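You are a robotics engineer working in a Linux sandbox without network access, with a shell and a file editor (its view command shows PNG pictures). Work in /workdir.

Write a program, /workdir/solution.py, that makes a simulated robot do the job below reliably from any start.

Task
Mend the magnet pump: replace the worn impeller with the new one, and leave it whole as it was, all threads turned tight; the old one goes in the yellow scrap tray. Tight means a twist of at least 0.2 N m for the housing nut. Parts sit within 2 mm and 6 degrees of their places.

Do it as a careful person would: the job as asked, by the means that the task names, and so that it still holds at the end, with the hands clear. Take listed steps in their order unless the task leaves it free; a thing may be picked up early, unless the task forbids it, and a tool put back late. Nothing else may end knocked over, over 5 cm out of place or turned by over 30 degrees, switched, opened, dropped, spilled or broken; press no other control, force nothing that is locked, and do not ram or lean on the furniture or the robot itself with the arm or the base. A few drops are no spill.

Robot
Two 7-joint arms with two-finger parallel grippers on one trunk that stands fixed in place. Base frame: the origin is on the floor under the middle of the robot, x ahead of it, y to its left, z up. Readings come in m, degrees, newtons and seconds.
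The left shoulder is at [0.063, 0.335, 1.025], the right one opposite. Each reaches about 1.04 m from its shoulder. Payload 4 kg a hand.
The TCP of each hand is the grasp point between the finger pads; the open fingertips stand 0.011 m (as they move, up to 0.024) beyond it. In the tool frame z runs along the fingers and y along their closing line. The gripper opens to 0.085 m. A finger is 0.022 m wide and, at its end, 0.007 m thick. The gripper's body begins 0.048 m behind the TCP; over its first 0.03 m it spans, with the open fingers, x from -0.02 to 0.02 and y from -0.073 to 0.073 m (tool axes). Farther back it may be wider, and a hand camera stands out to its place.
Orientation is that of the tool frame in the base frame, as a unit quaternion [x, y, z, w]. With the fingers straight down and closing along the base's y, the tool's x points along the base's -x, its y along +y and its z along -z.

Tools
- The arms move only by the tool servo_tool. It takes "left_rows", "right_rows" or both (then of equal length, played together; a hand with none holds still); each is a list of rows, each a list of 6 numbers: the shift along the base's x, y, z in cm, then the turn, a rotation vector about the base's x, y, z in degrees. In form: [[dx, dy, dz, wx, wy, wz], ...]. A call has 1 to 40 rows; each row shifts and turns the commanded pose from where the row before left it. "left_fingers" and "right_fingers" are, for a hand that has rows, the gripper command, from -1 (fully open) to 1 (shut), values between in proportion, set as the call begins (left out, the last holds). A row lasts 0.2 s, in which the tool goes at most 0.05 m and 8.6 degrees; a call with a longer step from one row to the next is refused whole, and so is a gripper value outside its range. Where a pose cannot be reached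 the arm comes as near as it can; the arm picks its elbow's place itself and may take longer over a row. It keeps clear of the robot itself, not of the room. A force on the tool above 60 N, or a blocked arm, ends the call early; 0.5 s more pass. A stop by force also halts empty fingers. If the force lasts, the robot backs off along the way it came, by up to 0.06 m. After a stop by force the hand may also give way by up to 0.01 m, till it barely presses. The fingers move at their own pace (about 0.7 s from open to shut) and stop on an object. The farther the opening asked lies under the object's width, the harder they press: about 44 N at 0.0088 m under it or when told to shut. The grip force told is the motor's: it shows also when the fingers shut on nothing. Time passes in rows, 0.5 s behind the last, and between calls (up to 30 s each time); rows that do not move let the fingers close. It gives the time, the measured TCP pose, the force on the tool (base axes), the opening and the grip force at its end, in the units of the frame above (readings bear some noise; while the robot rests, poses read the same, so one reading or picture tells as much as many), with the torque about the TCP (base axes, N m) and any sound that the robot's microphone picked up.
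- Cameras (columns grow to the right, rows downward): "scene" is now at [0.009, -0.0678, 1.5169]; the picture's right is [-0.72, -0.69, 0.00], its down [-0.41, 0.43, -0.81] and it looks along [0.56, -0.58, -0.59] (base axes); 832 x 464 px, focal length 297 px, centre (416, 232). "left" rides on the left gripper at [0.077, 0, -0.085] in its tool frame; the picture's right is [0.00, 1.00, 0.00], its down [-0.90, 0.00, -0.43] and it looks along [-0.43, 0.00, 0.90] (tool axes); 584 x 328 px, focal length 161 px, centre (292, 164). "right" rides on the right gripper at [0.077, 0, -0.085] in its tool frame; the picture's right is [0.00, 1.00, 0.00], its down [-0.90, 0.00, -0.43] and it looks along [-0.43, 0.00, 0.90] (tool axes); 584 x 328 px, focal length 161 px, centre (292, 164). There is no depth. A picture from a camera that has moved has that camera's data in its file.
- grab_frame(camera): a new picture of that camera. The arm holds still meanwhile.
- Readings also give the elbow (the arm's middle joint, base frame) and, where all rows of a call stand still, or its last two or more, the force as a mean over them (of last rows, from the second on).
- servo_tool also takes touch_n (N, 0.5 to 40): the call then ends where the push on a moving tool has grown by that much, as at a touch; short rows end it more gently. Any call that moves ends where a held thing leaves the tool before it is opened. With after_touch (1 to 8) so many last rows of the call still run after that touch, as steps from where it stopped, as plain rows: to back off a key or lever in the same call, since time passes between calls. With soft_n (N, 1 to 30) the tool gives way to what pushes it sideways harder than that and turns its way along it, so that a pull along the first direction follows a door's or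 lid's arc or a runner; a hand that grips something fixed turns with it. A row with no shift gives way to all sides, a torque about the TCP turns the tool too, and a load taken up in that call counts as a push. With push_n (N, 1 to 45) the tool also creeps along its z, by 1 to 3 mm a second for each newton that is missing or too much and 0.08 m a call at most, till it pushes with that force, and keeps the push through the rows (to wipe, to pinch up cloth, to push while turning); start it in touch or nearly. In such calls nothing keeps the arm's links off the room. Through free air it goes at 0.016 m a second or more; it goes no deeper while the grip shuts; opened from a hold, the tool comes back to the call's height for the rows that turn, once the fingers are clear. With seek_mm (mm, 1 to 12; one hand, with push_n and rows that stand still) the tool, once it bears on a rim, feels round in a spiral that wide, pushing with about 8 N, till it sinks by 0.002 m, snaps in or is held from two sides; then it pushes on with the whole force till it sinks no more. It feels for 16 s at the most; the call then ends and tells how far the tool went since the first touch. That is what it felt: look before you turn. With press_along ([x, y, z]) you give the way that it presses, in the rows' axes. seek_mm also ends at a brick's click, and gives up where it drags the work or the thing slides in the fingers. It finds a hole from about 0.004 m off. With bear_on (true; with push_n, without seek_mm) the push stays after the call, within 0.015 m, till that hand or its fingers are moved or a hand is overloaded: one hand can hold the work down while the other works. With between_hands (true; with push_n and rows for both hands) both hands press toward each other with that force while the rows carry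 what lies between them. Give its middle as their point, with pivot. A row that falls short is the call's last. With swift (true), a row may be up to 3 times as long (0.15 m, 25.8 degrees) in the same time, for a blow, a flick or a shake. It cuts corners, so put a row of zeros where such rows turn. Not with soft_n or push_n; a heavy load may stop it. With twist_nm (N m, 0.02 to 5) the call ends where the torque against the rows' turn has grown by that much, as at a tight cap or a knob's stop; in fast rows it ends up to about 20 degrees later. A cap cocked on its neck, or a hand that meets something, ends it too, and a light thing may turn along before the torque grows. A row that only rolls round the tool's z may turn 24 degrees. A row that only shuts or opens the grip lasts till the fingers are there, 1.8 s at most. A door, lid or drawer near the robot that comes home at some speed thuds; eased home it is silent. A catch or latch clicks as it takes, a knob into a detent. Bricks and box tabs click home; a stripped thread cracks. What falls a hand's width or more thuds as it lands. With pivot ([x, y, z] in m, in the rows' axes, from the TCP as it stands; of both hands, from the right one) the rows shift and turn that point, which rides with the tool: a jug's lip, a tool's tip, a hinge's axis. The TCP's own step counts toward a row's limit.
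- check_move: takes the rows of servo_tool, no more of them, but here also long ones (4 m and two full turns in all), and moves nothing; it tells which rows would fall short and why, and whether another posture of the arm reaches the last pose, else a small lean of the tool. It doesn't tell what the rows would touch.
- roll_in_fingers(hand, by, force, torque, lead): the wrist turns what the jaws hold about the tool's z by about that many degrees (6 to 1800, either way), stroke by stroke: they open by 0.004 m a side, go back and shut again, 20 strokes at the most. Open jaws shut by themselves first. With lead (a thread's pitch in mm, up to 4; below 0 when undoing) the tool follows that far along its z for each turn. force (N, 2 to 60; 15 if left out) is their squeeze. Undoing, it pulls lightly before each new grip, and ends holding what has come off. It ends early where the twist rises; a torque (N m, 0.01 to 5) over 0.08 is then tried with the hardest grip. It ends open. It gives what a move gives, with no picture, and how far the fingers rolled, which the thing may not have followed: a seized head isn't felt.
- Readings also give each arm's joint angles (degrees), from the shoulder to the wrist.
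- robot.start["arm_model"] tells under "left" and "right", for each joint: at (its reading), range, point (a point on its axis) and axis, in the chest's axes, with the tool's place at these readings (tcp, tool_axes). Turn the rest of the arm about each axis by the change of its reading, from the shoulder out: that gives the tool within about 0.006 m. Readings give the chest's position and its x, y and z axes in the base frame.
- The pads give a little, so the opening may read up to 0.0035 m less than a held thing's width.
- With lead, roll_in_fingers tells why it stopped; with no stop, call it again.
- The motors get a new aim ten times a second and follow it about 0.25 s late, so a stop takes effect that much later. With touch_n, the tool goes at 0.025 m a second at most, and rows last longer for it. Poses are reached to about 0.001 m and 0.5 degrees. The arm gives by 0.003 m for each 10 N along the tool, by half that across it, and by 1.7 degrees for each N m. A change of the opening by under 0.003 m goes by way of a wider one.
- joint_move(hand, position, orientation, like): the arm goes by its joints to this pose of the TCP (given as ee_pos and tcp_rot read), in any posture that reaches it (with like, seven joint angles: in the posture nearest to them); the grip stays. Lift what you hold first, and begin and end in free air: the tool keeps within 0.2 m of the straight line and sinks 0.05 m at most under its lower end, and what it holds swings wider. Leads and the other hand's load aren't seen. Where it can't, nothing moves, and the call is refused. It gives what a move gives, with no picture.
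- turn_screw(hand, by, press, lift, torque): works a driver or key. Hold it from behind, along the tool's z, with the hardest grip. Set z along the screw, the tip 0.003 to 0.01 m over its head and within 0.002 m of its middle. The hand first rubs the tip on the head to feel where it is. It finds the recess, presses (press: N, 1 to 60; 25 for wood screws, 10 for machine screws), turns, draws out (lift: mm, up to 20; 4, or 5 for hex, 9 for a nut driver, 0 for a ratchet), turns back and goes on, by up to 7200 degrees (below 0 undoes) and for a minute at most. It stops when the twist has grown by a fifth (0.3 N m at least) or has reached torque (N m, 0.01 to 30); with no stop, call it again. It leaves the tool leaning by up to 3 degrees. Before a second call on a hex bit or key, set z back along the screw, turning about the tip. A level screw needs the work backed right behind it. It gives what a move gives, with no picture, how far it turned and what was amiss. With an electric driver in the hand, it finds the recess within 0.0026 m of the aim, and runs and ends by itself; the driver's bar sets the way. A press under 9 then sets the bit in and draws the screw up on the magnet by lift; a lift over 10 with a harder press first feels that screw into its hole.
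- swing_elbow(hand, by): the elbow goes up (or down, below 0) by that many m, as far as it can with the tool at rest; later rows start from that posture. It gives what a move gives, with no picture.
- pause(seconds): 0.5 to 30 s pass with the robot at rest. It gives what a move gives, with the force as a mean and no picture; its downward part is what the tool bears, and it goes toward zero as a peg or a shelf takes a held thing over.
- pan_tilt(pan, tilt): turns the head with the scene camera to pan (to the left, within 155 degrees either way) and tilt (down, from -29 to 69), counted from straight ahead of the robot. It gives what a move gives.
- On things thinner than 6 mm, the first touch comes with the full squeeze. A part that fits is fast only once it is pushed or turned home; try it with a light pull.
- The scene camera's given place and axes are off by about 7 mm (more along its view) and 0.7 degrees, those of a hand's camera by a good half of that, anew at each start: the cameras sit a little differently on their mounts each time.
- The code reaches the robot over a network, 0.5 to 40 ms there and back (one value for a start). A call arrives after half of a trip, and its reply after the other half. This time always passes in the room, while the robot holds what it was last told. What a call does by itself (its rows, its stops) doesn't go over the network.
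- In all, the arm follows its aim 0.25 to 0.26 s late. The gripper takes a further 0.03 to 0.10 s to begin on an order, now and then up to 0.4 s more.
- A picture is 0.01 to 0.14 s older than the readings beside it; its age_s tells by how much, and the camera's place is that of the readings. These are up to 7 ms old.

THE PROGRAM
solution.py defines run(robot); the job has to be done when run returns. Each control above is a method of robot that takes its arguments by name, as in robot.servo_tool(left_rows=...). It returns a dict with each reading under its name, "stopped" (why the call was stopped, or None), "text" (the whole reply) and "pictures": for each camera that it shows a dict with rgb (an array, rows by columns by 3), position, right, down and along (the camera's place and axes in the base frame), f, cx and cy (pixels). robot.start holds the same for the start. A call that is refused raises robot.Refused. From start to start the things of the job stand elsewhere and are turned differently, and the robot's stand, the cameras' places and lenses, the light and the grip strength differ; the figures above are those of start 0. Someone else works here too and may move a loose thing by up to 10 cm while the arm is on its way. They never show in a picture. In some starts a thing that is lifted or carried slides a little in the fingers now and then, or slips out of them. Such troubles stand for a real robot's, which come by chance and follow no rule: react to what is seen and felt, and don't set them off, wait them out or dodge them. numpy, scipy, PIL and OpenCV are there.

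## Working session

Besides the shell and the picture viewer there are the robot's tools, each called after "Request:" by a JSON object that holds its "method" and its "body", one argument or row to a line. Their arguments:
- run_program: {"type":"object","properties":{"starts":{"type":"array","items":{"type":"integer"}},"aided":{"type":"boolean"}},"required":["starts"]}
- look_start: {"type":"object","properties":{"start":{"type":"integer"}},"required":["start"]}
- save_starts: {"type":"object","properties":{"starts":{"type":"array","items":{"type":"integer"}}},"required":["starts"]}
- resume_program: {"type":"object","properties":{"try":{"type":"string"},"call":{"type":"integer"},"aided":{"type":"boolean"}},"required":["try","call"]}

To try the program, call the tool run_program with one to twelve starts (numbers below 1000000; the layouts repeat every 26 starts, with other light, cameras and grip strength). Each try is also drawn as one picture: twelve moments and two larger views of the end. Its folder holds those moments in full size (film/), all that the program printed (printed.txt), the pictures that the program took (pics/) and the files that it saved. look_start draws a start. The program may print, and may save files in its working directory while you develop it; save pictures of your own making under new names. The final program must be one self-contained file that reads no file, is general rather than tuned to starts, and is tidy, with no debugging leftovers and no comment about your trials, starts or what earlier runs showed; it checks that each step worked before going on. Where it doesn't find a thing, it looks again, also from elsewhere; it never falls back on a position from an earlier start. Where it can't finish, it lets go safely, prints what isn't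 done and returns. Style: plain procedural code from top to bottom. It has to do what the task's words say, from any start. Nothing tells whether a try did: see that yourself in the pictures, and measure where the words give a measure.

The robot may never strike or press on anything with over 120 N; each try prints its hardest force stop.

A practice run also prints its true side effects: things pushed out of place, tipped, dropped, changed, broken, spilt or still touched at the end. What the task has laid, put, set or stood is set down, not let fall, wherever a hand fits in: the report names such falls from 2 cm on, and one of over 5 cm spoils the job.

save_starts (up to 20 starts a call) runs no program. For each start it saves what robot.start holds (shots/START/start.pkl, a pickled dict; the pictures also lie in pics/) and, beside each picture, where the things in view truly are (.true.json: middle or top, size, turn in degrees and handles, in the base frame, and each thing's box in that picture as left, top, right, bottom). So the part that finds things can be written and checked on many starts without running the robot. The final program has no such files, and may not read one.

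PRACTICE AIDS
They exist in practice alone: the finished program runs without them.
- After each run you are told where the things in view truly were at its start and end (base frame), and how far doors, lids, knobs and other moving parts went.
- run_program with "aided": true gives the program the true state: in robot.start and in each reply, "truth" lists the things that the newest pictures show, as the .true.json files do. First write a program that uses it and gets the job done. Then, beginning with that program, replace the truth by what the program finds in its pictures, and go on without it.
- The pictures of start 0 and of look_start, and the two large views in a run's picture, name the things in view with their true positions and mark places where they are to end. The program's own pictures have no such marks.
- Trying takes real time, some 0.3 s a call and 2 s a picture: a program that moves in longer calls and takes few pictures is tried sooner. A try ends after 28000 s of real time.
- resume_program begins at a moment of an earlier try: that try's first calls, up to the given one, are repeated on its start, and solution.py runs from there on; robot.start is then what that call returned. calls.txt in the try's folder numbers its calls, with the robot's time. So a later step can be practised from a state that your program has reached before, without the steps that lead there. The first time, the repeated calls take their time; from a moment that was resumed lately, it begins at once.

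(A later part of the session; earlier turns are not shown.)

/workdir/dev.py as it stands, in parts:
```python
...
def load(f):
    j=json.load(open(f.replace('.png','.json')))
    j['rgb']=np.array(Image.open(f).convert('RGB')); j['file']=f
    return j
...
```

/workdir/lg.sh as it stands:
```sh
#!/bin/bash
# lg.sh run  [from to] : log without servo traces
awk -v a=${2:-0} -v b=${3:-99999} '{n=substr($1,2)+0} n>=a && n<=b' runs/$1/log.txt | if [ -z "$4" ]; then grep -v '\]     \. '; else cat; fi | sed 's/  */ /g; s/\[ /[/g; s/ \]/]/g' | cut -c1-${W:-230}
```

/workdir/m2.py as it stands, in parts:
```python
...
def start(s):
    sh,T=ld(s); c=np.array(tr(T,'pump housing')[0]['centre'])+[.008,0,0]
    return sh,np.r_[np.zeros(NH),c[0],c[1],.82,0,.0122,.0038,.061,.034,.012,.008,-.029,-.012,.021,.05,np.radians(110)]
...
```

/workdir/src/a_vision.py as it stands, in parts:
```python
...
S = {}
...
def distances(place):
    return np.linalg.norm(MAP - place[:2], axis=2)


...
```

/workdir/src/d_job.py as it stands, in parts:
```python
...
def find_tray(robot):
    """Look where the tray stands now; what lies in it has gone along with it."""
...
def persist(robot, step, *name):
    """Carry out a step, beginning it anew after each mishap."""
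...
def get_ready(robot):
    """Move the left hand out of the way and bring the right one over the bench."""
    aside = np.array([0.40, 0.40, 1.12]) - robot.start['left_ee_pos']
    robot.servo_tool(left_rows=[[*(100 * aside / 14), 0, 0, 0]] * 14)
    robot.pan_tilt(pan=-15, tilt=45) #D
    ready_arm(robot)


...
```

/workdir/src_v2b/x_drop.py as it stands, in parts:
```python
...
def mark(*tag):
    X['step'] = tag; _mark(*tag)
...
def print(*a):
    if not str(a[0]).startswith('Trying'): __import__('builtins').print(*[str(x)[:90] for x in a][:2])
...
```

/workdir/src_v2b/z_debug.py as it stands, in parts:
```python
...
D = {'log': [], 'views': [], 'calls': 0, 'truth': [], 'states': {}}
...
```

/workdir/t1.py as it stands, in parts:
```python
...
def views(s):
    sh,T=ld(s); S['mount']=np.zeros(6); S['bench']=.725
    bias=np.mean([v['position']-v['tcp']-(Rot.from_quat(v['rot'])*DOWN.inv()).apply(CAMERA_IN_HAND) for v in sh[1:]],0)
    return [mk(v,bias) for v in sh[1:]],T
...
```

```bash
cd /workdir && grep -hE "ORIG|SLOW|LOOSE|SNUG|TIGHT|OPEN" runs/018_start3/log.txt runs/018_start12/log.txt | cut -c1-220; W=400 ./lg.sh 021_start37 666 672 1 | cut -c1-400; W=400 ./lg.sh 021_start37 526 536 1 | cut -c1-300; python3 - <<'EOF'
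import pickle
for s in (22,24,25,27,31,33,35,37,39,41,43):
    V,_=pickle.load(open(f'/workdir/runs/021_start{s}/views.pkl','rb'))
    f=lambda v:[int(t['yaw']) for t in sorted([t for t in v['truth'] if t['name']=='housing nut'],key=lambda t:(-round(t['centre'][0],2),-t['centre'][1]))]
    print(s,[f(v) for v in V[-4:]])
EOF
```

```text
[43 76] ORIG first nut -90.000 44.100
[55 81] SLOW first nut 3 -0.11@-88 -0.06@-84 -0.08@-81 -0.04@-79 -0.02@-76 0.00@-73
[57 84] LOOSE 7.000
[61 91] SNUG True -94.000
[65 97] TIGHT 0.300 True 34.996 -0.110 -104.000 stopped in row 9 (right hand): the torque grew by the amount asked; the commanded pose is now the measured one
[67 99] OPEN -104.000
[80 105] SLOW first nut 3 -0.18@-101 -0.04@-99 -0.06@-95 -0.10@-93 -0.06@-90 0.00@-87
[108 115] SLOW first nut -3 0.08@-89 0.11@-92 0.08@-95 0.19@-98 0.28@-101 0.14@-104 0.23@-106 0.26@-107 0.22@-107 0.18@-108 0.15@-108 0.14@-108 0.24@-108 0.32@-108
[115 124] ORIG second nut -90.000 44.600
[127 129] SLOW second nut 3 0.02@-89 -0.04@-87 -0.02@-83 -0.02@-80 -0.01@-77 0.01@-75
[129 131] LOOSE 5.000
[132 136] SNUG True -94.000
[135 143] TIGHT 0.370 True 30.076 -0.010 -109.000 stopped in row 11 (right hand): the torque grew by the amount asked; the commanded pose is now the measured one
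[137 145] OPEN -109.000
[150 151] SLOW second nut 3 -0.06@-109 -0.18@-109 -0.23@-107 -0.20@-104 -0.14@-101 -0.15@-98
[178 161] SLOW second nut -3 0.18@-100 0.22@-103 0.33@-106 0.28@-108 0.40@-111 0.37@-113 0.45@-115 0.35@-117 0.49@-119 0.35@-119 0.30@-119 0.34@-119 0.19@-119 0.16@-119
[186 171] ORIG third nut -90.000 44.300
[198 175] SLOW third nut 3 -0.05@-87 -0.05@-84 -0.06@-81 0.00@-78 -0.05@-75 -0.04@-72
[200 178] LOOSE 8.000
[204 183] SNUG True -102.000
[207 189] TIGHT 0.440 True 33.132 -0.150 -113.000 stopped in row 10 (right hand): the torque grew by the amount asked; the commanded pose is now the measured one
[209 191] OPEN -113.000
[222 196] SLOW third nut 3 -0.09@-113 -0.09@-113 -0.32@-112 -0.23@-110 -0.11@-107 -0.22@-104
[250 207] SLOW third nut -3 0.25@-105 0.32@-107 0.33@-109 0.34@-112 0.43@-114 0.49@-116 0.53@-118 0.45@-119 0.41@-119 0.35@-119 0.25@-120 0.19@-120 0.21@-120 0.14@-120
[43 78] ORIG first nut -90.000 52.500
[55 82] SLOW first nut 3 -0.07@-87 -0.07@-84 -0.02@-81 -0.03@-78 0.00@-75 -0.06@-72
[57 85] LOOSE 8.000
[60 90] SNUG True -98.000
[63 96] TIGHT 0.300 True 25.619 -0.190 -104.000 stopped in row 13 (right hand): the torque grew by the amount asked; the commanded pose is now the measured one
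[65 98] OPEN -104.000
[78 103] SLOW first nut 3 -0.23@-101 -0.15@-98 -0.11@-95 -0.11@-92 -0.03@-89 -0.06@-86
[106 114] SLOW first nut -3 0.09@-88 0.09@-91 0.14@-94 0.13@-97 0.16@-100 0.20@-103 0.28@-106 0.37@-108 0.39@-110 0.41@-113 0.51@-115 0.47@-117 0.47@-119 0.52@-121
[112 121] ORIG second nut -90.000 53.200
[124 125] SLOW second nut 3 -0.07@-87 -0.05@-84 -0.03@-81 -0.01@-78 -0.02@-75 -0.02@-72
[126 128] LOOSE 8.000
[131 134] SNUG True -103.000
[135 139] TIGHT 0.370 True 39.686 -0.050 -109.000 stopped in row 7 (right hand): the torque grew by the amount asked; the commanded pose is now the measured one
[137 141] OPEN -109.000
[150 146] SLOW second nut 3 -0.13@-109 -0.23@-108 -0.20@-106 -0.16@-103 -0.16@-100 -0.09@-97
[178 157] SLOW second nut -3 0.21@-99 0.12@-102 0.23@-104 0.35@-107 0.31@-110 0.35@-112 0.49@-114 0.44@-116 0.42@-119 0.52@-121 0.45@-121 0.42@-121 0.20@-121 0.30@-121
[190 169] ORIG third nut -90.000 52.900
[202 173] SLOW third nut 3 -0.08@-87 -0.03@-84 -0.05@-81 -0.01@-78 -0.01@-75 0.00@-72
[204 176] LOOSE 8.000
[208 181] SNUG True -84.000
[211 190] TIGHT 0.440 True 15.166 -0.150 -115.000 stopped in row 18 (right hand): the torque grew by the amount asked; the commanded pose is now the measured one
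[213 191] OPEN -115.000
[226 197] SLOW third nut 3 -0.24@-115 -0.27@-113 -0.34@-110 -0.15@-107 -0.17@-104 -0.11@-101
[254 207] SLOW third nut -3 0.19@-103 0.28@-105 0.24@-108 0.37@-110 0.41@-112 0.42@-114 0.41@-117 0.54@-119 0.41@-121 0.39@-121 0.36@-121 0.32@-122 0.24@-122 0.21@-122
[666 1282] . 5 [0.3 -0. -16. 0. -0.1 -0.2] {'touch_n': 5} @ [759.9 -260.2 832.8 -0. 0.1 230.9] F [0.1, 1.1, 0.6] M 0.000 w 0.033 
[667 1283] . 1 [-0. 0.3 0.5 0. -0.1 -0.1] @ [760.5 -260.6 833. 0.4 -0.1 230.3] F [0.4, 0.1, -0.4] M 0.030 w 0.033 
[668 1284] . 1 [-0.4 0.6 0.3 -0.3 0. 0.3] @ [760.6 -259.6 833.5 -0. 0.1 230.9] F [-0.5, -0.3, -0.4] M 0.000 w 0.033 
[669 1285] . 1 [-0.5 -0.1 -0. 0. -0.1 -0.1] @ [759.9 -259.7 834.1 -0.2 -0.4 230.3] F [0.3, -0.6, -0.2] M 0.010 w 0.033 
[670 1287] . 40 [0. 0. 0. 0.6 -0.3 -90.] {'wist_nm': 0.37, 'fingers': 1.0} @ [760. -260. 833.7 -0.2 -0.3 226.] F [-0.3, -0.4, 0.8] M -0.190 w 0.024 STOP stopped in row 7 (right hand): the torque grew by the amount asked; the commanded pose is now the measured one
[670 1287] twist first nut 0.370 2 40.296 38.600
[671 1288] . 3 [0. 0. 0. 0. 0. 0.] {'fingers': 0.22} @ [760. -260. 833.8 -0.2 -0.3 226.] F [0.04, -0.03, 0.01] M -0.020 w 0.033 
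[672 1289] . 1 [0. 0. 16. 0. 0. 0.] @ [759.6 -258.8 848.9 -0.2 -0.3 226.1] F [0.3, -0.2, -1.5] M -0.020 w 0.033 
[672 1289] MARK tighten second nut
[526 984] . 1 [-0.2 -0.1 -0.4 -0.2 0.4 -0.2] @ [760.1 -259.1 833.7 0.3 -0.1 281.9] F [0.6, 0.0, -0.3] M 0.020 w 0.033 
[527 985] . 1 [-0.2 -0.5 1. -0.2 0. -0.1] @ [759.4 -260.4 835.2 -0.2 0.1 281.4] F [0.0, 0.7, -0.2] M 0.000 w 0.033 
[528 989] . 10 [0. 0. 0. -0.2 -0.8 -192.] {'wist_nm': 0.12, 'fingers': 0.53} @ [759.9 -259.6 835. -0.4 0.1 89.4] F [0.3, 3.0, 0.1] M 0.000 w 0.025 
[529 994] . 12 [-0. -0.1 -0.2 0.3 1.4 192.4] {'fingers': 0.22} @ [758.6 -260.1 835.1 -0.5 -0. 281.8] F [0.0, -0.9, 0.0] M 0.000 w 0.033 
[530 994] . 1 [0.9 0.2 -0.3 0.3 0. -0.] @ [760.2 -259.4 834.5 -0.1 0.1 281.9] F [0.2, 0.9, -0.3] M 0.000 w 0.033 
[531 999] . 10 [0. 0. 0. -0.2 -0.3 -192.] {'wist_nm': 0.12, 'fingers': 0.53} @ [760.2 -259.7 834.7 -0.2 0.2 89.6] F [-2.8, 0.1, 0.0] M 0.040 w 0.025 
[532 1004] . 12 [-0.2 -0. -0.4 0.8 0.8 192.1] {'fingers': 0.22} @ [760.4 -259.4 834.9 -0.5 0.1 282.] F [0.9, -0.2, -1.0] M 0.000 w 0.033 
[533 1006] . 10 [0. 0. 0. -0.4 -1.7 -192.] {'wist_nm': 0.12, 'fingers': 0.53} @ [760. -260. 835. -0.1 0.2 211.4] F [-0.5, -0.4, -1.0] M -0.130 w 0.024 STOP stopped in row 6 (right hand): the torque grew by the amount asked; the commanded pose is now the measured one
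[533 1006] snug first nut 11
[534 1007] . 3 [0. 0. 0. 0. 0. 0.] {'fingers': 0.22} @ [760. -259.9 835. -0.3 0. 211.9] F [0.24, -0.07, -0.12] M -0.030 w 0.033 
[535 1008] . 1 [0. 0. 16. 0. 0. 0.] @ [760.4 -260.6 850.1 -0.2 0.2 211.9] F [0.5, 0.1, -0.3] M 0.020 w 0.033 
[536 1008] refit first nut [0.7601 -0.2599 0.7914 0.0608 -0.3806 -0.0027] 0.797 1.000 -0.017
[536 1008] refit first nut [0.76 -0.2599 0.791 0.0382 -0.0785 -0.0027] 0.851 1.000 -0.017
[536 1008] refit first nut [0.7601 -0.2599 0.7924 0.1083 -0.5635 -0.0027] 0.568 1.000 -0.016
[536 1008] over seat first nut [0.1764 -0.1698 -0.0172 0.0382 -0.0785 0.] 0.851
[536 1008] MARK screw_on second nut
[536 1008] best grasp 0.020
[536 1008] grasp second nut [0.6165 -0.1345 0.7675 0. 0. -160.647] 0.000 [0. 0. -0.0425 0. 0. -0.1269]
22 [[64, 37, 52], [64, 37, 38], [44, 18, 26], [44, 18, 26]]
24 [[55, 38, 54], [55, 38, 41], [38, 26, 28], [38, 26, 28]]
25 [[58, 41, 53], [58, 41, 41], [42, 29, 28], [42, 29, 28]]
27 [[59, 38, 56], [59, 38, 55], [42, 27, 31], [42, 27, 31]]
31 [[60, 49, 55], [60, 49, 42], [42, 26, 29], [42, 26, 29]]
33 [[43, 45, 58], [43, 45, 44], [29, 31, 30], [29, 31, 30]]
35 [[57, 40, 54], [57, 40, 39], [40, 28, 29], [40, 28, 29]]
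37 [[77, 38, 53], [77, 38, 42], [62, 27, 26], [62, 27, 26]]
39 [[56, 41, 52], [56, 41, 41], [43, 26, 27], [43, 26, 27]]
41 [[58, 37, 24], [58, 37, 9], [41, 25, -2], [41, 25, -2]]
43 [[58, 9, 69], [58, 9, 58], [41, -9, 39], [41, -9, 39]]
```

Request:
{"method": "save_starts", "body": {
  "starts": [200,201,202,203,204,205,206,207,208,209,210,211,212,213,214,215,216,217,218,219]
}}

```text
shots/200: start.pkl, pics/000_scene.true.json, pics/000_right.true.json, pics/000_left.true.json
shots/201: start.pkl, pics/000_scene.true.json, pics/000_right.true.json, pics/000_left.true.json
shots/202: start.pkl, pics/000_scene.true.json, pics/000_right.true.json, pics/000_left.true.json
shots/203: start.pkl, pics/000_scene.true.json, pics/000_right.true.json, pics/000_left.true.json
shots/204: start.pkl, pics/000_scene.true.json, pics/000_right.true.json, pics/000_left.true.json
shots/205: start.pkl, pics/000_scene.true.json, pics/000_right.true.json, pics/000_left.true.json
shots/206: start.pkl, pics/000_scene.true.json, pics/000_right.true.json, pics/000_left.true.json
shots/207: start.pkl, pics/000_scene.true.json, pics/000_right.true.json, pics/000_left.true.json
shots/208: start.pkl, pics/000_scene.true.json, pics/000_right.true.json, pics/000_left.true.json
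shots/209: start.pkl, pics/000_scene.true.json, pics/000_right.true.json, pics/000_left.true.json
shots/210: start.pkl, pics/000_scene.true.json, pics/000_right.true.json, pics/000_left.true.json
shots/211: start.pkl, pics/000_scene.true.json, pics/000_right.true.json, pics/000_left.true.json
shots/212: start.pkl, pics/000_scene.true.json, pics/000_right.true.json, pics/000_left.true.json
shots/213: start.pkl, pics/000_scene.true.json, pics/000_right.true.json, pics/000_left.true.json
shots/214: start.pkl, pics/000_scene.true.json, pics/000_right.true.json, pics/000_left.true.json
shots/215: start.pkl, pics/000_scene.true.json, pics/000_right.true.json, pics/000_left.true.json
shots/216: start.pkl, pics/000_scene.true.json, pics/000_right.true.json, pics/000_left.true.json
shots/217: start.pkl, pics/000_scene.true.json, pics/000_right.true.json, pics/000_left.true.json
shots/218: start.pkl, pics/000_scene.true.json, pics/000_right.true.json, pics/000_left.true.json
shots/219: start.pkl, pics/000_scene.true.json, pics/000_right.true.json, pics/000_left.true.json
```

Request:
{"method": "save_starts", "body": {
  "starts": [220,221,222,223,224,225,226,227,228,229,230,231,232,233,234,235,236,237,238,239]
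}}

```text
shots/220: start.pkl, pics/000_scene.true.json, pics/000_right.true.json, pics/000_left.true.json
shots/221: start.pkl, pics/000_scene.true.json, pics/000_right.true.json, pics/000_left.true.json
shots/222: start.pkl, pics/000_scene.true.json, pics/000_right.true.json, pics/000_left.true.json
shots/223: start.pkl, pics/000_scene.true.json, pics/000_right.true.json, pics/000_left.true.json
shots/224: start.pkl, pics/000_scene.true.json, pics/000_right.true.json, pics/000_left.true.json
shots/225: start.pkl, pics/000_scene.true.json, pics/000_right.true.json, pics/000_left.true.json
shots/226: start.pkl, pics/000_scene.true.json, pics/000_right.true.json, pics/000_left.true.json
shots/227: start.pkl, pics/000_scene.true.json, pics/000_right.true.json, pics/000_left.true.json
shots/228: start.pkl, pics/000_scene.true.json, pics/000_right.true.json, pics/000_left.true.json
shots/229: start.pkl, pics/000_scene.true.json, pics/000_right.true.json, pics/000_left.true.json
shots/230: start.pkl, pics/000_scene.true.json, pics/000_right.true.json, pics/000_left.true.json
shots/231: start.pkl, pics/000_scene.true.json, pics/000_right.true.json, pics/000_left.true.json
shots/232: start.pkl, pics/000_scene.true.json, pics/000_right.true.json, pics/000_left.true.json
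shots/233: start.pkl, pics/000_scene.true.json, pics/000_right.true.json, pics/000_left.true.json
shots/234: start.pkl, pics/000_scene.true.json, pics/000_right.true.json, pics/000_left.true.json
shots/235: start.pkl, pics/000_scene.true.json, pics/000_right.true.json, pics/000_left.true.json
shots/236: start.pkl, pics/000_scene.true.json, pics/000_right.true.json, pics/000_left.true.json
shots/237: start.pkl, pics/000_scene.true.json, pics/000_right.true.json, pics/000_left.true.json
shots/238: start.pkl, pics/000_scene.true.json, pics/000_right.true.json, pics/000_left.true.json
shots/239: start.pkl, pics/000_scene.true.json, pics/000_right.true.json, pics/000_left.true.json
```

Request:
{"method": "save_starts", "body": {
  "starts": [240,241,242,243,244,245,246,247,248,249,250,251,252,253,254,255,256,257,258,259]
}}

```text
shots/240: start.pkl, pics/000_scene.true.json, pics/000_right.true.json, pics/000_left.true.json
shots/241: start.pkl, pics/000_scene.true.json, pics/000_right.true.json, pics/000_left.true.json
shots/242: start.pkl, pics/000_scene.true.json, pics/000_right.true.json, pics/000_left.true.json
shots/243: start.pkl, pics/000_scene.true.json, pics/000_right.true.json, pics/000_left.true.json
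shots/244: start.pkl, pics/000_scene.true.json, pics/000_right.true.json, pics/000_left.true.json
shots/245: start.pkl, pics/000_scene.true.json, pics/000_right.true.json, pics/000_left.true.json
shots/246: start.pkl, pics/000_scene.true.json, pics/000_right.true.json, pics/000_left.true.json
shots/247: start.pkl, pics/000_scene.true.json, pics/000_right.true.json, pics/000_left.true.json
shots/248: start.pkl, pics/000_scene.true.json, pics/000_right.true.json, pics/000_left.true.json
shots/249: start.pkl, pics/000_scene.true.json, pics/000_right.true.json, pics/000_left.true.json
shots/250: start.pkl, pics/000_scene.true.json, pics/000_right.true.json, pics/000_left.true.json
shots/251: start.pkl, pics/000_scene.true.json, pics/000_right.true.json, pics/000_left.true.json
shots/252: start.pkl, pics/000_scene.true.json, pics/000_right.true.json, pics/000_left.true.json
shots/253: start.pkl, pics/000_scene.true.json, pics/000_right.true.json, pics/000_left.true.json
shots/254: start.pkl, pics/000_scene.true.json, pics/000_right.true.json, pics/000_left.true.json
shots/255: start.pkl, pics/000_scene.true.json, pics/000_right.true.json, pics/000_left.true.json
shots/256: start.pkl, pics/000_scene.true.json, pics/000_right.true.json, pics/000_left.true.json
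shots/257: start.pkl, pics/000_scene.true.json, pics/000_right.true.json, pics/000_left.true.json
shots/258: start.pkl, pics/000_scene.true.json, pics/000_right.true.json, pics/000_left.true.json
shots/259: start.pkl, pics/000_scene.true.json, pics/000_right.true.json, pics/000_left.true.json
```

Request:
{"method": "save_starts", "body": {
  "starts": [260,261,262,263,264,265,266,267,268,269,270,271,272,273,274,275,276,277,278,279]
}}

```text
shots/260: start.pkl, pics/000_scene.true.json, pics/000_right.true.json, pics/000_left.true.json
shots/261: start.pkl, pics/000_scene.true.json, pics/000_right.true.json, pics/000_left.true.json
shots/262: start.pkl, pics/000_scene.true.json, pics/000_right.true.json, pics/000_left.true.json
shots/263: start.pkl, pics/000_scene.true.json, pics/000_right.true.json, pics/000_left.true.json
shots/264: start.pkl, pics/000_scene.true.json, pics/000_right.true.json, pics/000_left.true.json
shots/265: start.pkl, pics/000_scene.true.json, pics/000_right.true.json, pics/000_left.true.json
shots/266: start.pkl, pics/000_scene.true.json, pics/000_right.true.json, pics/000_left.true.json
shots/267: start.pkl, pics/000_scene.true.json, pics/000_right.true.json, pics/000_left.true.json
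shots/268: start.pkl, pics/000_scene.true.json, pics/000_right.true.json, pics/000_left.true.json
shots/269: start.pkl, pics/000_scene.true.json, pics/000_right.true.json, pics/000_left.true.json
shots/270: start.pkl, pics/000_scene.true.json, pics/000_right.true.json, pics/000_left.true.json
shots/271: start.pkl, pics/000_scene.true.json, pics/000_right.true.json, pics/000_left.true.json
shots/272: start.pkl, pics/000_scene.true.json, pics/000_right.true.json, pics/000_left.true.json
shots/273: start.pkl, pics/000_scene.true.json, pics/000_right.true.json, pics/000_left.true.json
shots/274: start.pkl, pics/000_scene.true.json, pics/000_right.true.json, pics/000_left.true.json
shots/275: start.pkl, pics/000_scene.true.json, pics/000_right.true.json, pics/000_left.true.json
shots/276: start.pkl, pics/000_scene.true.json, pics/000_right.true.json, pics/000_left.true.json
shots/277: start.pkl, pics/000_scene.true.json, pics/000_right.true.json, pics/000_left.true.json
shots/278: start.pkl, pics/000_scene.true.json, pics/000_right.true.json, pics/000_left.true.json
shots/279: start.pkl, pics/000_scene.true.json, pics/000_right.true.json, pics/000_left.true.json
```

Request:
{"method": "save_starts", "body": {
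  "starts": [280,281,282,283,284,285,286,287,288,289,290,291,292,293,294,295,296,297,298,299]
}}

```text
shots/280: start.pkl, pics/000_scene.true.json, pics/000_right.true.json, pics/000_left.true.json
shots/281: start.pkl, pics/000_scene.true.json, pics/000_right.true.json, pics/000_left.true.json
shots/282: start.pkl, pics/000_scene.true.json, pics/000_right.true.json, pics/000_left.true.json
shots/283: start.pkl, pics/000_scene.true.json, pics/000_right.true.json, pics/000_left.true.json
shots/284: start.pkl, pics/000_scene.true.json, pics/000_right.true.json, pics/000_left.true.json
shots/285: start.pkl, pics/000_scene.true.json, pics/000_right.true.json, pics/000_left.true.json
shots/286: start.pkl, pics/000_scene.true.json, pics/000_right.true.json, pics/000_left.true.json
shots/287: start.pkl, pics/000_scene.true.json, pics/000_right.true.json, pics/000_left.true.json
shots/288: start.pkl, pics/000_scene.true.json, pics/000_right.true.json, pics/000_left.true.json
shots/289: start.pkl, pics/000_scene.true.json, pics/000_right.true.json, pics/000_left.true.json
shots/290: start.pkl, pics/000_scene.true.json, pics/000_right.true.json, pics/000_left.true.json
shots/291: start.pkl, pics/000_scene.true.json, pics/000_right.true.json, pics/000_left.true.json
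shots/292: start.pkl, pics/000_scene.true.json, pics/000_right.true.json, pics/000_left.true.json
shots/293: start.pkl, pics/000_scene.true.json, pics/000_right.true.json, pics/000_left.true.json
shots/294: start.pkl, pics/000_scene.true.json, pics/000_right.true.json, pics/000_left.true.json
shots/295: start.pkl, pics/000_scene.true.json, pics/000_right.true.json, pics/000_left.true.json
shots/296: start.pkl, pics/000_scene.true.json, pics/000_right.true.json, pics/000_left.true.json
shots/297: start.pkl, pics/000_scene.true.json, pics/000_right.true.json, pics/000_left.true.json
shots/298: start.pkl, pics/000_scene.true.json, pics/000_right.true.json, pics/000_left.true.json
shots/299: start.pkl, pics/000_scene.true.json, pics/000_right.true.json, pics/000_left.true.json
```

```bash
cd /workdir && cat > t21.py <<'EOF'
import pickle,numpy as np,cv2,glob,os
from PIL import Image, ImageDraw
rows=[]
for s in list(range(26))+list(range(200,300)):
    f=f'shots/{s}/start.pkl'
    if not os.path.exists(f): continue
    st=pickle.load(open(f,'rb')); p=st['pictures']['right']; rgb=p['rgb'].astype(np.float32)
    g=np.stack(np.meshgrid(np.linspace(.55,.85,40),np.linspace(-.7,0,80),[.725]),-1).reshape(-1,3)
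    d=(g-p['position'])@np.array([p['right'],p['down'],p['along']]).T; px=(d[:,:2]/d[:,2:]*p['f']+[p['cx'],p['cy']]).astype(int)
    ok=(d[:,2]>0)&(px[:,0]>=0)&(px[:,0]<584)&(px[:,1]>=0)&(px[:,1]<328); c=rgb[px[ok,1],px[ok,0]]
    c=c[c[:,1]>=c[:,0]] if ok.sum() else c
    m=np.median(c,0) if len(c)>20 else np.full(3,np.nan)
    gray=rgb.mean(2); noise=np.median(np.abs(cv2.Laplacian(gray,cv2.CV_32F))); 
    a=np.abs(cv2.Sobel(gray,cv2.CV_32F,1,0)); b=np.abs(cv2.Sobel(cv2.GaussianBlur(gray,(0,0),1.5),cv2.CV_32F,1,0)); sharp=np.percentile(a,99.7)/np.percentile(b,99.7)
    rows.append((s,m[1],m[0]/m[1],m[2]/m[1],noise,sharp,p['f'],len(c)))
R=np.array(rows); np.save('/tmp/R.npy',R)
for k,n in ((1,'bright'),(2,'r/g'),(3,'b/g'),(4,'noise'),(5,'sharp'),(6,'f')):
    o=[i for i in np.argsort(R[:,k]) if R[i,k]==R[i,k]]; print(n,'low',[(int(R[i,0]),round(float(R[i,k]),2)) for i in o[:6]],'med',round(np.nanmedian(R[:,k]),2),'high',[(int(R[i,0]),round(float(R[i,k]),2)) for i in o[-6:]])
print([(int(r[0]),round(float(r[1])),round(float(r[4]),1),round(float(r[5]),2)) for r in R[:26] if r[1]==r[1]])
EOF
python3 t21.py 2>&1 | grep -v Warn
```

```text
bright low [(281, 112.0), (252, 114.0), (203, 116.0), (236, 116.0), (230, 118.0), (280, 122.0)] med 180.5 high [(12, 235.0), (255, 235.0), (1, 239.0), (205, 251.0), (277, 254.0), (298, 254.0)]
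r/g low [(2, 0.78), (7, 0.79), (299, 0.79), (267, 0.8), (254, 0.8), (281, 0.8)] med 0.87 high [(13, 0.94), (235, 0.94), (258, 0.94), (276, 0.95), (205, 0.96), (298, 0.96)]
b/g low [(252, 0.78), (287, 0.78), (14, 0.78), (244, 0.81), (255, 0.81), (278, 0.81)] med 0.89 high [(290, 0.95), (206, 0.95), (18, 0.96), (277, 0.97), (262, 0.98), (254, 0.98)]
noise low [(11, 2.67), (2, 2.67), (274, 2.67), (230, 2.67), (234, 2.67), (17, 2.67)] med 3.67 high [(224, 5.0), (16, 5.33), (258, 5.33), (237, 5.67), (4, 5.67), (21, 5.67)]
sharp low [(274, 1.5), (11, 1.5), (255, 1.54), (212, 1.55), (219, 1.55), (230, 1.55)] med 1.87 high [(21, 2.32), (252, 2.33), (4, 2.34), (224, 2.39), (223, 2.42), (237, 2.45)]
f low [(0, 161.4), (1, 161.4), (2, 161.4), (3, 161.4), (4, 161.4), (5, 161.4)] med 161.4 high [(294, 161.4), (295, 161.4), (296, 161.4), (297, 161.4), (298, 161.4), (299, 161.4)]
[(0, 169, 4.7, 2.17), (1, 239, 3.7, 1.92), (2, 134, 2.7, 1.57), (3, 187, 3.7, 1.84), (4, 215, 5.7, 2.34), (5, 218, 3.7, 1.88), (6, 228, 3.7, 1.82), (7, 150, 4.3, 2.08), (8, 220, 3.3, 1.71), (9, 185, 3.0, 1.67), (10, 131, 3.0, 1.77), (11, 134, 2.7, 1.5), (12, 235, 5.0, 2.13), (13, 201, 3.7, 1.81), (14, 144, 4.0, 1.98), (15, 162, 4.0, 1.92), (16, 213, 5.3, 2.29), (17, 218, 2.7, 1.58), (18, 221, 4.0, 1.99), (19, 177, 3.3, 1.85), (20, 225, 3.0, 1.68), (21, 220, 5.7, 2.32), (22, 152, 3.7, 1.95), (23, 154, 3.3, 1.73), (24, 197, 4.0, 2.02), (25, 150, 3.3, 1.8)]
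```

```bash
cd /workdir && python3 - <<'EOF'
from PIL import Image, ImageDraw
ss=[298,277,205,255,281,252,274,237,276]
W=Image.new('RGB',(584*3,328*3))
for k,s in enumerate(ss):
    i=Image.open(f'shots/{s}/pics/000_right.png').convert('RGB'); ImageDraw.Draw(i).text((5,5),str(s),fill=(255,0,0)); W.paste(i,(584*(k%3),328*(k//3)))
W.resize((1314,738)).save('/tmp/m.png')
EOF
```

```text
(no output)
```

View /tmp/m.png

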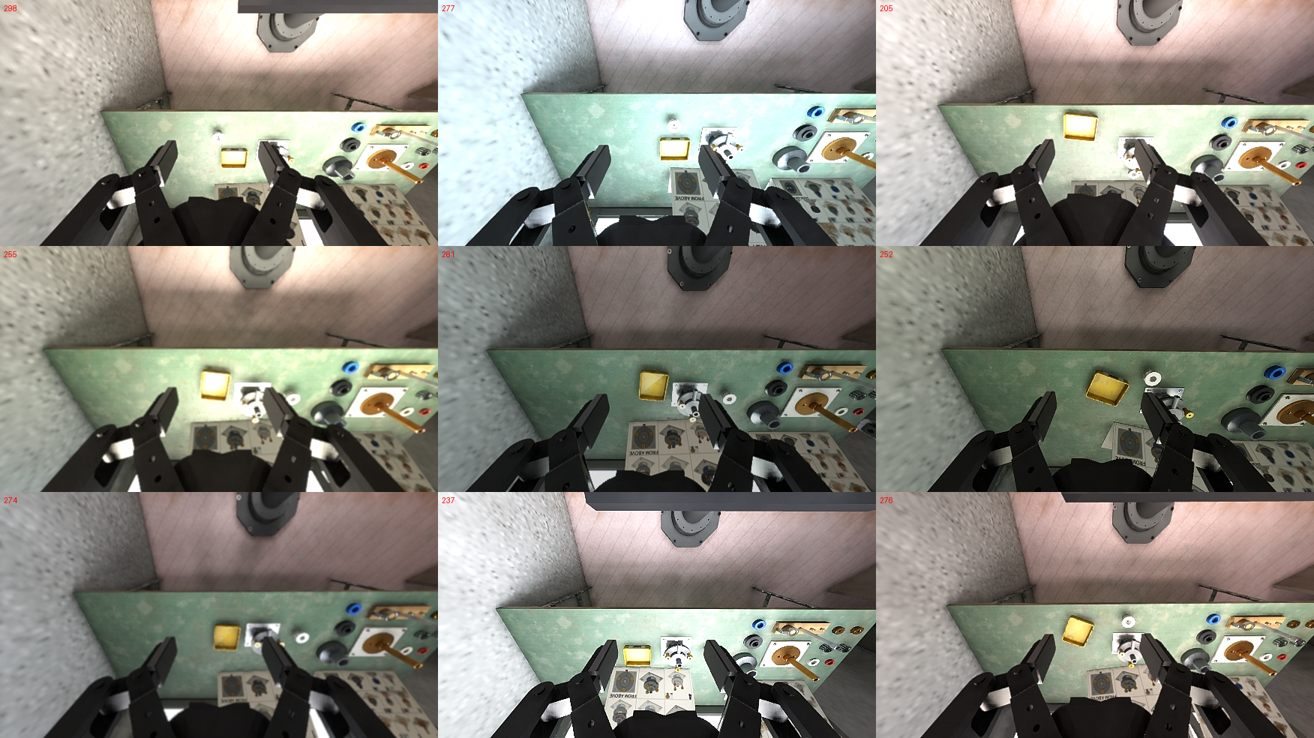

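```bash
cd /workdir && cat > src/x_survey.py <<'EOF'
def mend(robot, steps):
    get_ready(robot); persist(robot, survey); mark('end')
    find_tray(robot)
    print([l for l in D['log'] if any(k in l for k in ('] pump', '] tray', 'found', 'gains'))], '%.3f' % S['greenness'], S['strange'][distances(S['pump']) < 0.2].any())
EOF
python3 build.py dev src/x_survey.py || python3 build.py dev x_survey.py; cat build.py
```

```text
1568 lines
import sys,re
parts=[open(f'/workdir/src/{n}.py').read() for n in ('a_vision','b_space','c_motion','d_job')]
s=''.join(p.rstrip('\n')+'\n\n' for p in parts).rstrip('\n')+'\n'
if sys.argv[1]=='final':
    s=''.join(l for l in s.splitlines(True) if not l.rstrip().endswith('#D'))
else:
    s+='\n\n'+open('/workdir/src/z_debug.py').read()
    for extra in sys.argv[2:]: s+='\n'+open(extra).read()
open('/workdir/solution.py','w').write(s)
compile(s,'solution.py','exec'); print(len(s.splitlines()),'lines')
```

Request:
{"method": "run_program", "body": {
  "starts": [298,277,205,255,281,252,276,287],
  "aided": true
}}

```text
start 298: the program ran to its end; ended at 75 s after 37 calls; force stops 0; side effects: none; picture: runs/027_start298/film.png
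truly, at the start (base frame, m): new impeller middle [0.613, -0.527, 0.747], turned -110.0 degrees; pump housing middle [0.702, -0.26, 0.813], turned -90.0 degrees; housing nut middle [0.76, -0.26, 0.805], turned -90.0 degrees; housing nut middle [0.693, -0.213, 0.805], turned -90.0 degrees; housing nut middle [0.693, -0.307, 0.805], turned -90.0 degrees; yellow scrap tray top [0.75, -0.45, 0.729], turned -90.0 degrees; crown ring middle [0.575, 0.1, 0.734], turned -90.0 degrees; line feeder middle [0.59, 0.207, 0.759], turned -90.0 degrees; tailing jaw middle [0.67, 0.105, 0.739], turned -90.0 degrees; drive shaft middle [0.59, 0.28, 0.799], turned -90.0 degrees; winch drum middle [0.805, 0.095, 0.765], turned -90.0 degrees; winch parts block middle [0.59, 0.29, 0.748], turned -90.0 degrees
truly, at the end (base frame, m): new impeller middle [0.613, -0.527, 0.747], turned -110.0 degrees; pump housing middle [0.702, -0.26, 0.813], turned -90.0 degrees; housing nut middle [0.76, -0.26, 0.805], turned -90.0 degrees; housing nut middle [0.693, -0.213, 0.805], turned -90.0 degrees; housing nut middle [0.693, -0.307, 0.805], turned -90.0 degrees; yellow scrap tray top [0.75, -0.45, 0.729], turned -90.0 degrees; scrap tray middle [0.75, -0.45, 0.74], turned -90.0 degrees; drive shaft middle [0.59, 0.28, 0.799], turned -90.0 degrees; leaflet middle [1.04, -0.335, 0.858], turned -86.0 degrees; winch parts block middle [0.59, 0.29, 0.748], turned -90.0 degrees; line feeder middle [0.59, 0.207, 0.759], turned -90.0 degrees
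['[27 49] pump [ 0.7104 -0.2598  0.785   0.      0.     -0.0024] 0.624 [ 1.9642  2.8602 -7.332   0.1222 -5.1242 -5.0128]', '[27 49] gains [1.     1.0099 1.0418]', '[27 49] tray 0.743 [ 0.748 -0.45   0.729  0.     0.    90.   ]', '[33 64] found new impeller [ 0.6139 -0.5271  0.725   0.      0.     -3.0813] ERR [ 1.  -0.1  0.2] tilt 0/0 turn -3.1/-20.0', '[35 72] tray 0.834 [ 0.744 -0.45   0.729  0.     0.    90.   ]'] 0.123 False
The pump is mended.
t 71.8 calls 35

start 277: the program ran to its end; ended at 73 s after 37 calls; force stops 0; side effects: none; picture: runs/027_start277/film.png
truly, at the start (base frame, m): new impeller middle [0.622, -0.361, 0.747], turned 24.0 degrees; pump housing middle [0.702, -0.16, 0.813], turned -90.0 degrees; housing nut middle [0.76, -0.16, 0.805], turned -90.0 degrees; housing nut middle [0.693, -0.113, 0.805], turned -90.0 degrees; housing nut middle [0.693, -0.207, 0.805], turned -90.0 degrees; yellow scrap tray top [0.75, -0.35, 0.729], turned -90.0 degrees; crown ring middle [0.575, 0.2, 0.734], turned -90.0 degrees; line feeder middle [0.59, 0.307, 0.759], turned -90.0 degrees
truly, at the end (base frame, m): new impeller middle [0.622, -0.361, 0.747], turned 24.0 degrees; pump housing middle [0.702, -0.16, 0.813], turned -90.0 degrees; housing nut middle [0.76, -0.16, 0.805], turned -90.0 degrees; housing nut middle [0.693, -0.113, 0.805], turned -90.0 degrees; housing nut middle [0.693, -0.207, 0.805], turned -90.0 degrees; yellow scrap tray top [0.75, -0.35, 0.729], turned -90.0 degrees; scrap tray middle [0.75, -0.35, 0.74], turned -90.0 degrees; drive shaft middle [0.59, 0.38, 0.799], turned -90.0 degrees; leaflet middle [0.976, -0.154, 0.858], turned -92.0 degrees; line feeder middle [0.59, 0.307, 0.759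], turned -90.0 degrees; gear pin middle [0.59, 0.43, 0.742], turned -90.0 degrees; winch parts block middle [0.59, 0.39, 0.748], turned -90.0 degrees
['[27 49] pump [ 0.7099 -0.1598  0.7845  0.      0.      0.018 ] 0.732 [2.1844 0.956  4.0253 7.6037 0.7616 3.1144]', '[27 49] gains [1.1089 1.0229 1.    ]', '[27 49] tray 0.694 [ 0.752  -0.35    0.7285  0.      0.     90.    ]', '[33 63] found new impeller [  0.6217  -0.3607   0.7245   0.       0.     -14.4763] ERR [-1.2  0.5 -0.7] tilt 4/0 turn -14.5/114.0', '[35 71] tray 0.711 [ 0.748  -0.35    0.7285  0.      0.     90.    ]'] 0.103 True
The pump is mended.
t 70.7 calls 35

start 205: the program ran to its end; ended at 74 s after 37 calls; force stops 0; side effects: none; picture: runs/027_start205/film.png
truly, at the start (base frame, m): new impeller middle [0.826, -0.206, 0.747], turned 136.0 degrees; pump housing middle [0.702, -0.21, 0.813], turned -90.0 degrees; housing nut middle [0.76, -0.21, 0.805], turned -90.0 degrees; housing nut middle [0.693, -0.163, 0.805], turned -90.0 degrees; housing nut middle [0.693, -0.257, 0.805], turned -90.0 degrees; yellow scrap tray top [0.592, -0.446, 0.729], turned 83.0 degrees; crown ring middle [0.575, 0.15, 0.734], turned -90.0 degrees; line feeder middle [0.59, 0.257, 0.759], turned -90.0 degrees; tailing jaw middle [0.67, 0.155, 0.739], turned -90.0 degrees; drive shaft middle [0.59, 0.33, 0.799], turned -90.0 degrees; scrap tray middle [0.592, -0.446, 0.74], turned 83.0 degrees; winch drum middle [0.805, 0.145, 0.765], turned -90.0 degrees; winch parts block middle [0.59, 0.34, 0.748], turned -90.0 degrees
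truly, at the end (base frame, m): new impeller middle [0.826, -0.206, 0.747], turned 136.0 degrees; pump housing middle [0.702, -0.21, 0.813], turned -90.0 degrees; housing nut middle [0.76, -0.21, 0.805], turned -90.0 degrees; housing nut middle [0.693, -0.163, 0.805], turned -90.0 degrees; housing nut middle [0.693, -0.257, 0.805], turned -90.0 degrees; yellow scrap tray top [0.592, -0.446, 0.729], turned 83.0 degrees; scrap tray middle [0.592, -0.446, 0.74], turned 83.0 degrees; drive shaft middle [0.59, 0.33, 0.799], turned -90.0 degrees; gear pin middle [0.59, 0.38, 0.742], turned -90.0 degrees; line feeder middle [0.59, 0.257, 0.759], turned -90.0 degrees; winch parts block middle [0.59, 0.34, 0.748], turned -90.0 degrees
['[27 49] pump [ 0.7101 -0.2101  0.7852  0.      0.      0.0314] 0.769 [ 0.4381  3.9071 -8.6245 -0.9736 -1.384   2.0005]', '[27 49] gains [1.     1.0147 1.0189]', '[27 49] tray 0.444 [ 0.592  -0.446   0.7292  0.      0.     84.    ]', '[33 63] found new impeller [ 0.8265 -0.2061  0.7252  0.      0.      0.7545] ERR [ 0.6 -0.2  0.9] tilt 0/0 turn 0.8/226.0', '[35 72] tray 0.542 [ 0.588  -0.446   0.7292  0.      0.     84.    ]'] 0.105 True
The pump is mended.
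t 71.6 calls 35

start 255: the program ran to its end; ended at 73 s after 37 calls; force stops 0; side effects: none; picture: runs/027_start255/film.png
truly, at the start (base frame, m): new impeller middle [0.701, -0.003, 0.747], turned 178.0 degrees; pump housing middle [0.702, -0.16, 0.813], turned -90.0 degrees; housing nut middle [0.76, -0.16, 0.805], turned -90.0 degrees; housing nut middle [0.693, -0.113, 0.805], turned -90.0 degrees; housing nut middle [0.693, -0.207, 0.805], turned -90.0 degrees; yellow scrap tray top [0.654, -0.317, 0.729], turned 173.0 degrees; scrap tray middle [0.654, -0.317, 0.74], turned 173.0 degrees; crown ring middle [0.575, 0.2, 0.734], turned -90.0 degrees; line feeder middle [0.59, 0.307, 0.759], turned -90.0 degrees; tailing jaw middle [0.67, 0.205, 0.739], turned -90.0 degrees; drive shaft middle [0.59, 0.38, 0.799], turned -90.0 degrees
truly, at the end (base frame, m): new impeller middle [0.701, -0.003, 0.747], turned 178.0 degrees; pump housing middle [0.702, -0.16, 0.813], turned -90.0 degrees; housing nut middle [0.76, -0.16, 0.805], turned -90.0 degrees; housing nut middle [0.693, -0.113, 0.805], turned -90.0 degrees; housing nut middle [0.693, -0.207, 0.805], turned -90.0 degrees; yellow scrap tray top [0.654, -0.317, 0.729], turned 173.0 degrees; scrap tray middle [0.654, -0.317, 0.74], turned 173.0 degrees; drive shaft middle [0.59, 0.38, 0.799], turned -90.0 degrees; line feeder middle [0.59, 0.307, 0.759], turned -90.0 degrees; leaflet middle [0.96, -0.225, 0.858], turned -86.0 degrees; winch parts block middle [0.59, 0.39, 0.748], turned -90.0 degrees
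['[27 47] pump [ 0.71   -0.16    0.7848  0.      0.      0.0934] 0.735 [-1.5208  2.5361 -1.2906 -5.1229  0.077  -0.4519]', '[27 47] gains [1.003  1.     1.0714]', '[27 47] tray 0.620 [  0.652   -0.318    0.7288   0.       0.     174.    ]', '[33 61] found new impeller [ 0.7012 -0.0026  0.7248  0.      0.      4.613 ] ERR [-0.2 -0.1 -0.4] tilt 2/0 turn 4.6/268.0', '[35 70] tray 0.729 [  0.644   -0.318    0.7288   0.       0.     174.    ]'] 0.134 True
The pump is mended.
t 69.8 calls 35

start 281: the program ran to its end; ended at 72 s after 37 calls; force stops 0; side effects: none; picture: runs/027_start281/film.png
truly, at the start (base frame, m): new impeller middle [0.701, -0.003, 0.747], turned 178.0 degrees; pump housing middle [0.702, -0.16, 0.813], turned -90.0 degrees; housing nut middle [0.76, -0.16, 0.805], turned -90.0 degrees; housing nut middle [0.693, -0.113, 0.805], turned -90.0 degrees; housing nut middle [0.693, -0.207, 0.805], turned -90.0 degrees; yellow scrap tray top [0.654, -0.317, 0.729], turned 173.0 degrees; crown ring middle [0.575, 0.2, 0.734], turned -90.0 degrees; tailing jaw middle [0.67, 0.205, 0.739], turned -90.0 degrees; line feeder middle [0.59, 0.307, 0.759], turned -90.0 degrees; drive shaft middle [0.59, 0.38, 0.799], turned -90.0 degrees; winch drum middle [0.805, 0.195, 0.765], turned -90.0 degrees; scrap tray middle [0.654, -0.317, 0.74], turned 173.0 degrees; winch parts block middle [0.59, 0.39, 0.748], turned -90.0 degrees
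truly, at the end (base frame, m): new impeller middle [0.701, -0.003, 0.747], turned 178.0 degrees; pump housing middle [0.702, -0.16, 0.813], turned -90.0 degrees; housing nut middle [0.76, -0.16, 0.805], turned -90.0 degrees; housing nut middle [0.693, -0.113, 0.805], turned -90.0 degrees; housing nut middle [0.693, -0.207, 0.805], turned -90.0 degrees; yellow scrap tray top [0.654, -0.317, 0.729], turned 173.0 degrees; scrap tray middle [0.654, -0.317, 0.74], turned 173.0 degrees; drive shaft middle [0.59, 0.38, 0.799], turned -90.0 degrees; line feeder middle [0.59, 0.307, 0.759], turned -90.0 degrees; leaflet middle [0.96, -0.225, 0.858], turned -86.0 degrees; gear pin middle [0.59, 0.43, 0.742], turned -90.0 degrees; winch parts block middle [0.59, 0.39, 0.748], turned -90.0 degrees
['[27 47] pump [ 0.7103 -0.1602  0.7852  0.      0.     -0.0009] 0.822 [ 3.2049 -1.5638  5.8539  1.8735 -1.8098 -1.184 ]', '[27 47] gains [1.0828 1.0146 1.    ]', '[27 47] tray 0.677 [  0.656   -0.318    0.7292   0.       0.     174.    ]', '[33 60] found new impeller [ 0.7015 -0.0028  0.7252  0.      0.      1.058 ] ERR [0.4 0.2 0.3] tilt 1/0 turn 1.1/268.0', '[35 69] tray 0.765 [  0.652   -0.318    0.7292   0.       0.     174.    ]'] 0.148 True
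The pump is mended.
t 69.3 calls 35

start 252: the program ran to its end; ended at 75 s after 37 calls; force stops 0; side effects: none; picture: runs/027_start252/film.png
truly, at the start (base frame, m): new impeller middle [0.587, -0.235, 0.747], turned 27.0 degrees; pump housing middle [0.702, -0.16, 0.813], turned -90.0 degrees; housing nut middle [0.76, -0.16, 0.805], turned -90.0 degrees; housing nut middle [0.693, -0.113, 0.805], turned -90.0 degrees; housing nut middle [0.693, -0.207, 0.805], turned -90.0 degrees; yellow scrap tray top [0.646, -0.382, 0.729], turned -112.0 degrees; scrap tray middle [0.646, -0.382, 0.74], turned -112.0 degrees; crown ring middle [0.575, 0.2, 0.734], turned -90.0 degrees; line feeder middle [0.59, 0.307, 0.759], turned -90.0 degrees
truly, at the end (base frame, m): new impeller middle [0.587, -0.235, 0.747], turned 27.0 degrees; pump housing middle [0.702, -0.16, 0.813], turned -90.0 degrees; housing nut middle [0.76, -0.16, 0.805], turned -90.0 degrees; housing nut middle [0.693, -0.113, 0.805], turned -90.0 degrees; housing nut middle [0.693, -0.207, 0.805], turned -90.0 degrees; yellow scrap tray top [0.646, -0.382, 0.729], turned -112.0 degrees; scrap tray middle [0.646, -0.382, 0.74], turned -112.0 degrees; drive shaft middle [0.59, 0.38, 0.799], turned -90.0 degrees; line feeder middle [0.59, 0.307, 0.759], turned -90.0 degrees; gear pin middle [0.59, 0.43, 0.742], turned -90.0 degrees; winch parts block middle [0.59, 0.39, 0.748], turned -90.0 degrees
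['[27 50] pump [ 0.7101 -0.16    0.7852  0.      0.      0.014 ] 0.770 [ -3.6061  -1.3695  -0.87     0.2051  -4.3723 -10.8377]', '[27 50] gains [1.0372 1.     1.0615]', '[27 50] tray 0.625 [ 0.644  -0.382   0.7292  0.      0.     66.    ]', '[33 63] found new impeller [ 0.5875 -0.2347  0.7252  0.      0.     11.6094] ERR [ 0.6  0.3 -0.3] tilt 1/0 turn 11.6/117.0', '[35 72] tray 0.763 [ 0.644  -0.382   0.7292  0.      0.     66.    ]'] 0.160 True
The pump is mended.
t 72.1 calls 35

start 276: the program ran to its end; ended at 73 s after 37 calls; force stops 0; side effects: none; picture: runs/027_start276/film.png
truly, at the start (base frame, m): new impeller middle [0.568, -0.232, 0.747], turned -78.0 degrees; pump housing middle [0.702, -0.21, 0.813], turned -90.0 degrees; housing nut middle [0.76, -0.21, 0.805], turned -90.0 degrees; housing nut middle [0.693, -0.163, 0.805], turned -90.0 degrees; housing nut middle [0.693, -0.257, 0.805], turned -90.0 degrees; yellow scrap tray top [0.63, -0.447, 0.729], turned -24.0 degrees; crown ring middle [0.575, 0.15, 0.734], turned -90.0 degrees; line feeder middle [0.59, 0.257, 0.759], turned -90.0 degrees; drive shaft middle [0.59, 0.33, 0.799], turned -90.0 degrees; tailing jaw middle [0.67, 0.155, 0.739], turned -90.0 degrees
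truly, at the end (base frame, m): new impeller middle [0.568, -0.232, 0.747], turned -78.0 degrees; pump housing middle [0.702, -0.21, 0.813], turned -90.0 degrees; housing nut middle [0.76, -0.21, 0.805], turned -90.0 degrees; housing nut middle [0.693, -0.163, 0.805], turned -90.0 degrees; housing nut middle [0.693, -0.257, 0.805], turned -90.0 degrees; yellow scrap tray top [0.63, -0.447, 0.729], turned -24.0 degrees; scrap tray middle [0.63, -0.447, 0.74], turned -24.0 degrees; drive shaft middle [0.59, 0.33, 0.799], turned -90.0 degrees; gear pin middle [0.59, 0.38, 0.742], turned -90.0 degrees; line feeder middle [0.59, 0.257, 0.759], turned -90.0 degrees; winch parts block middle [0.59, 0.34, 0.748], turned -90.0 degrees
['[27 48] pump [ 0.7104 -0.2101  0.7851  0.      0.      0.0219] 0.790 [-2.5978  2.1864 -1.0282 -1.3278  1.612   7.7739]', '[27 48] gains [1.     1.0358 1.0471]', '[27 48] tray 0.621 [  0.628   -0.446    0.7291   0.       0.     156.    ]', '[33 61] found new impeller [  0.5691  -0.2318   0.7251   0.       0.     -14.7402] ERR [ 1.1  0.1 -0. ] tilt 0/0 turn -14.7/12.0', '[35 70] tray 0.769 [  0.628   -0.446    0.7291   0.       0.     156.    ]'] 0.126 True
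The pump is mended.
t 70.4 calls 35

start 287: the program ran to its end; ended at 75 s after 37 calls; force stops 0; side effects: none; picture: runs/027_start287/film.png
truly, at the start (base frame, m): new impeller middle [0.63, -0.401, 0.747], turned -27.0 degrees; pump housing middle [0.702, -0.16, 0.813], turned -90.0 degrees; housing nut middle [0.76, -0.16, 0.805], turned -90.0 degrees; housing nut middle [0.693, -0.113, 0.805], turned -90.0 degrees; housing nut middle [0.693, -0.207, 0.805], turned -90.0 degrees; yellow scrap tray top [0.75, -0.35, 0.729], turned -90.0 degrees; crown ring middle [0.575, 0.2, 0.734], turned -90.0 degrees; tailing jaw middle [0.67, 0.205, 0.739], turned -90.0 degrees; line feeder middle [0.59, 0.307, 0.759], turned -90.0 degrees; drive shaft middle [0.59, 0.38, 0.799], turned -90.0 degrees; scrap tray middle [0.75, -0.35, 0.74], turned -90.0 degrees; winch drum middle [0.805, 0.195, 0.765], turned -90.0 degrees; winch parts block middle [0.59, 0.39, 0.748], turned -90.0 degrees
truly, at the end (base frame, m): new impeller middle [0.63, -0.401, 0.747], turned -27.0 degrees; pump housing middle [0.702, -0.16, 0.813], turned -90.0 degrees; housing nut middle [0.76, -0.16, 0.805], turned -90.0 degrees; housing nut middle [0.693, -0.113, 0.805], turned -90.0 degrees; housing nut middle [0.693, -0.207, 0.805], turned -90.0 degrees; yellow scrap tray top [0.75, -0.35, 0.729], turned -90.0 degrees; scrap tray middle [0.75, -0.35, 0.74], turned -90.0 degrees; leaflet middle [0.997, -0.273, 0.858], turned -75.0 degrees; drive shaft middle [0.59, 0.38, 0.799], turned -90.0 degrees; line feeder middle [0.59, 0.307, 0.759], turned -90.0 degrees; gear pin middle [0.59, 0.43, 0.742], turned -90.0 degrees; winch parts block middle [0.59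, 0.39, 0.748], turned -90.0 degrees
['[27 49] pump [ 0.7102 -0.1597  0.7849  0.      0.      0.0485] 0.703 [ 1.2245 -2.1532  1.9345 -1.4974  2.8696 -2.9111]', '[27 49] gains [1.     1.0493 1.1143]', '[27 49] tray 0.735 [ 0.748  -0.35    0.7289  0.      0.     90.    ]', '[33 64] found new impeller [ 0.6304 -0.4005  0.7249  0.      0.      6.6851] ERR [ 0.6  0.5 -0. ] tilt 0/0 turn 6.7/63.0', '[35 72] tray 0.865 [ 0.748  -0.35    0.7289  0.      0.     90.    ]'] 0.154 True
The pump is mended.
t 72.1 calls 35
```

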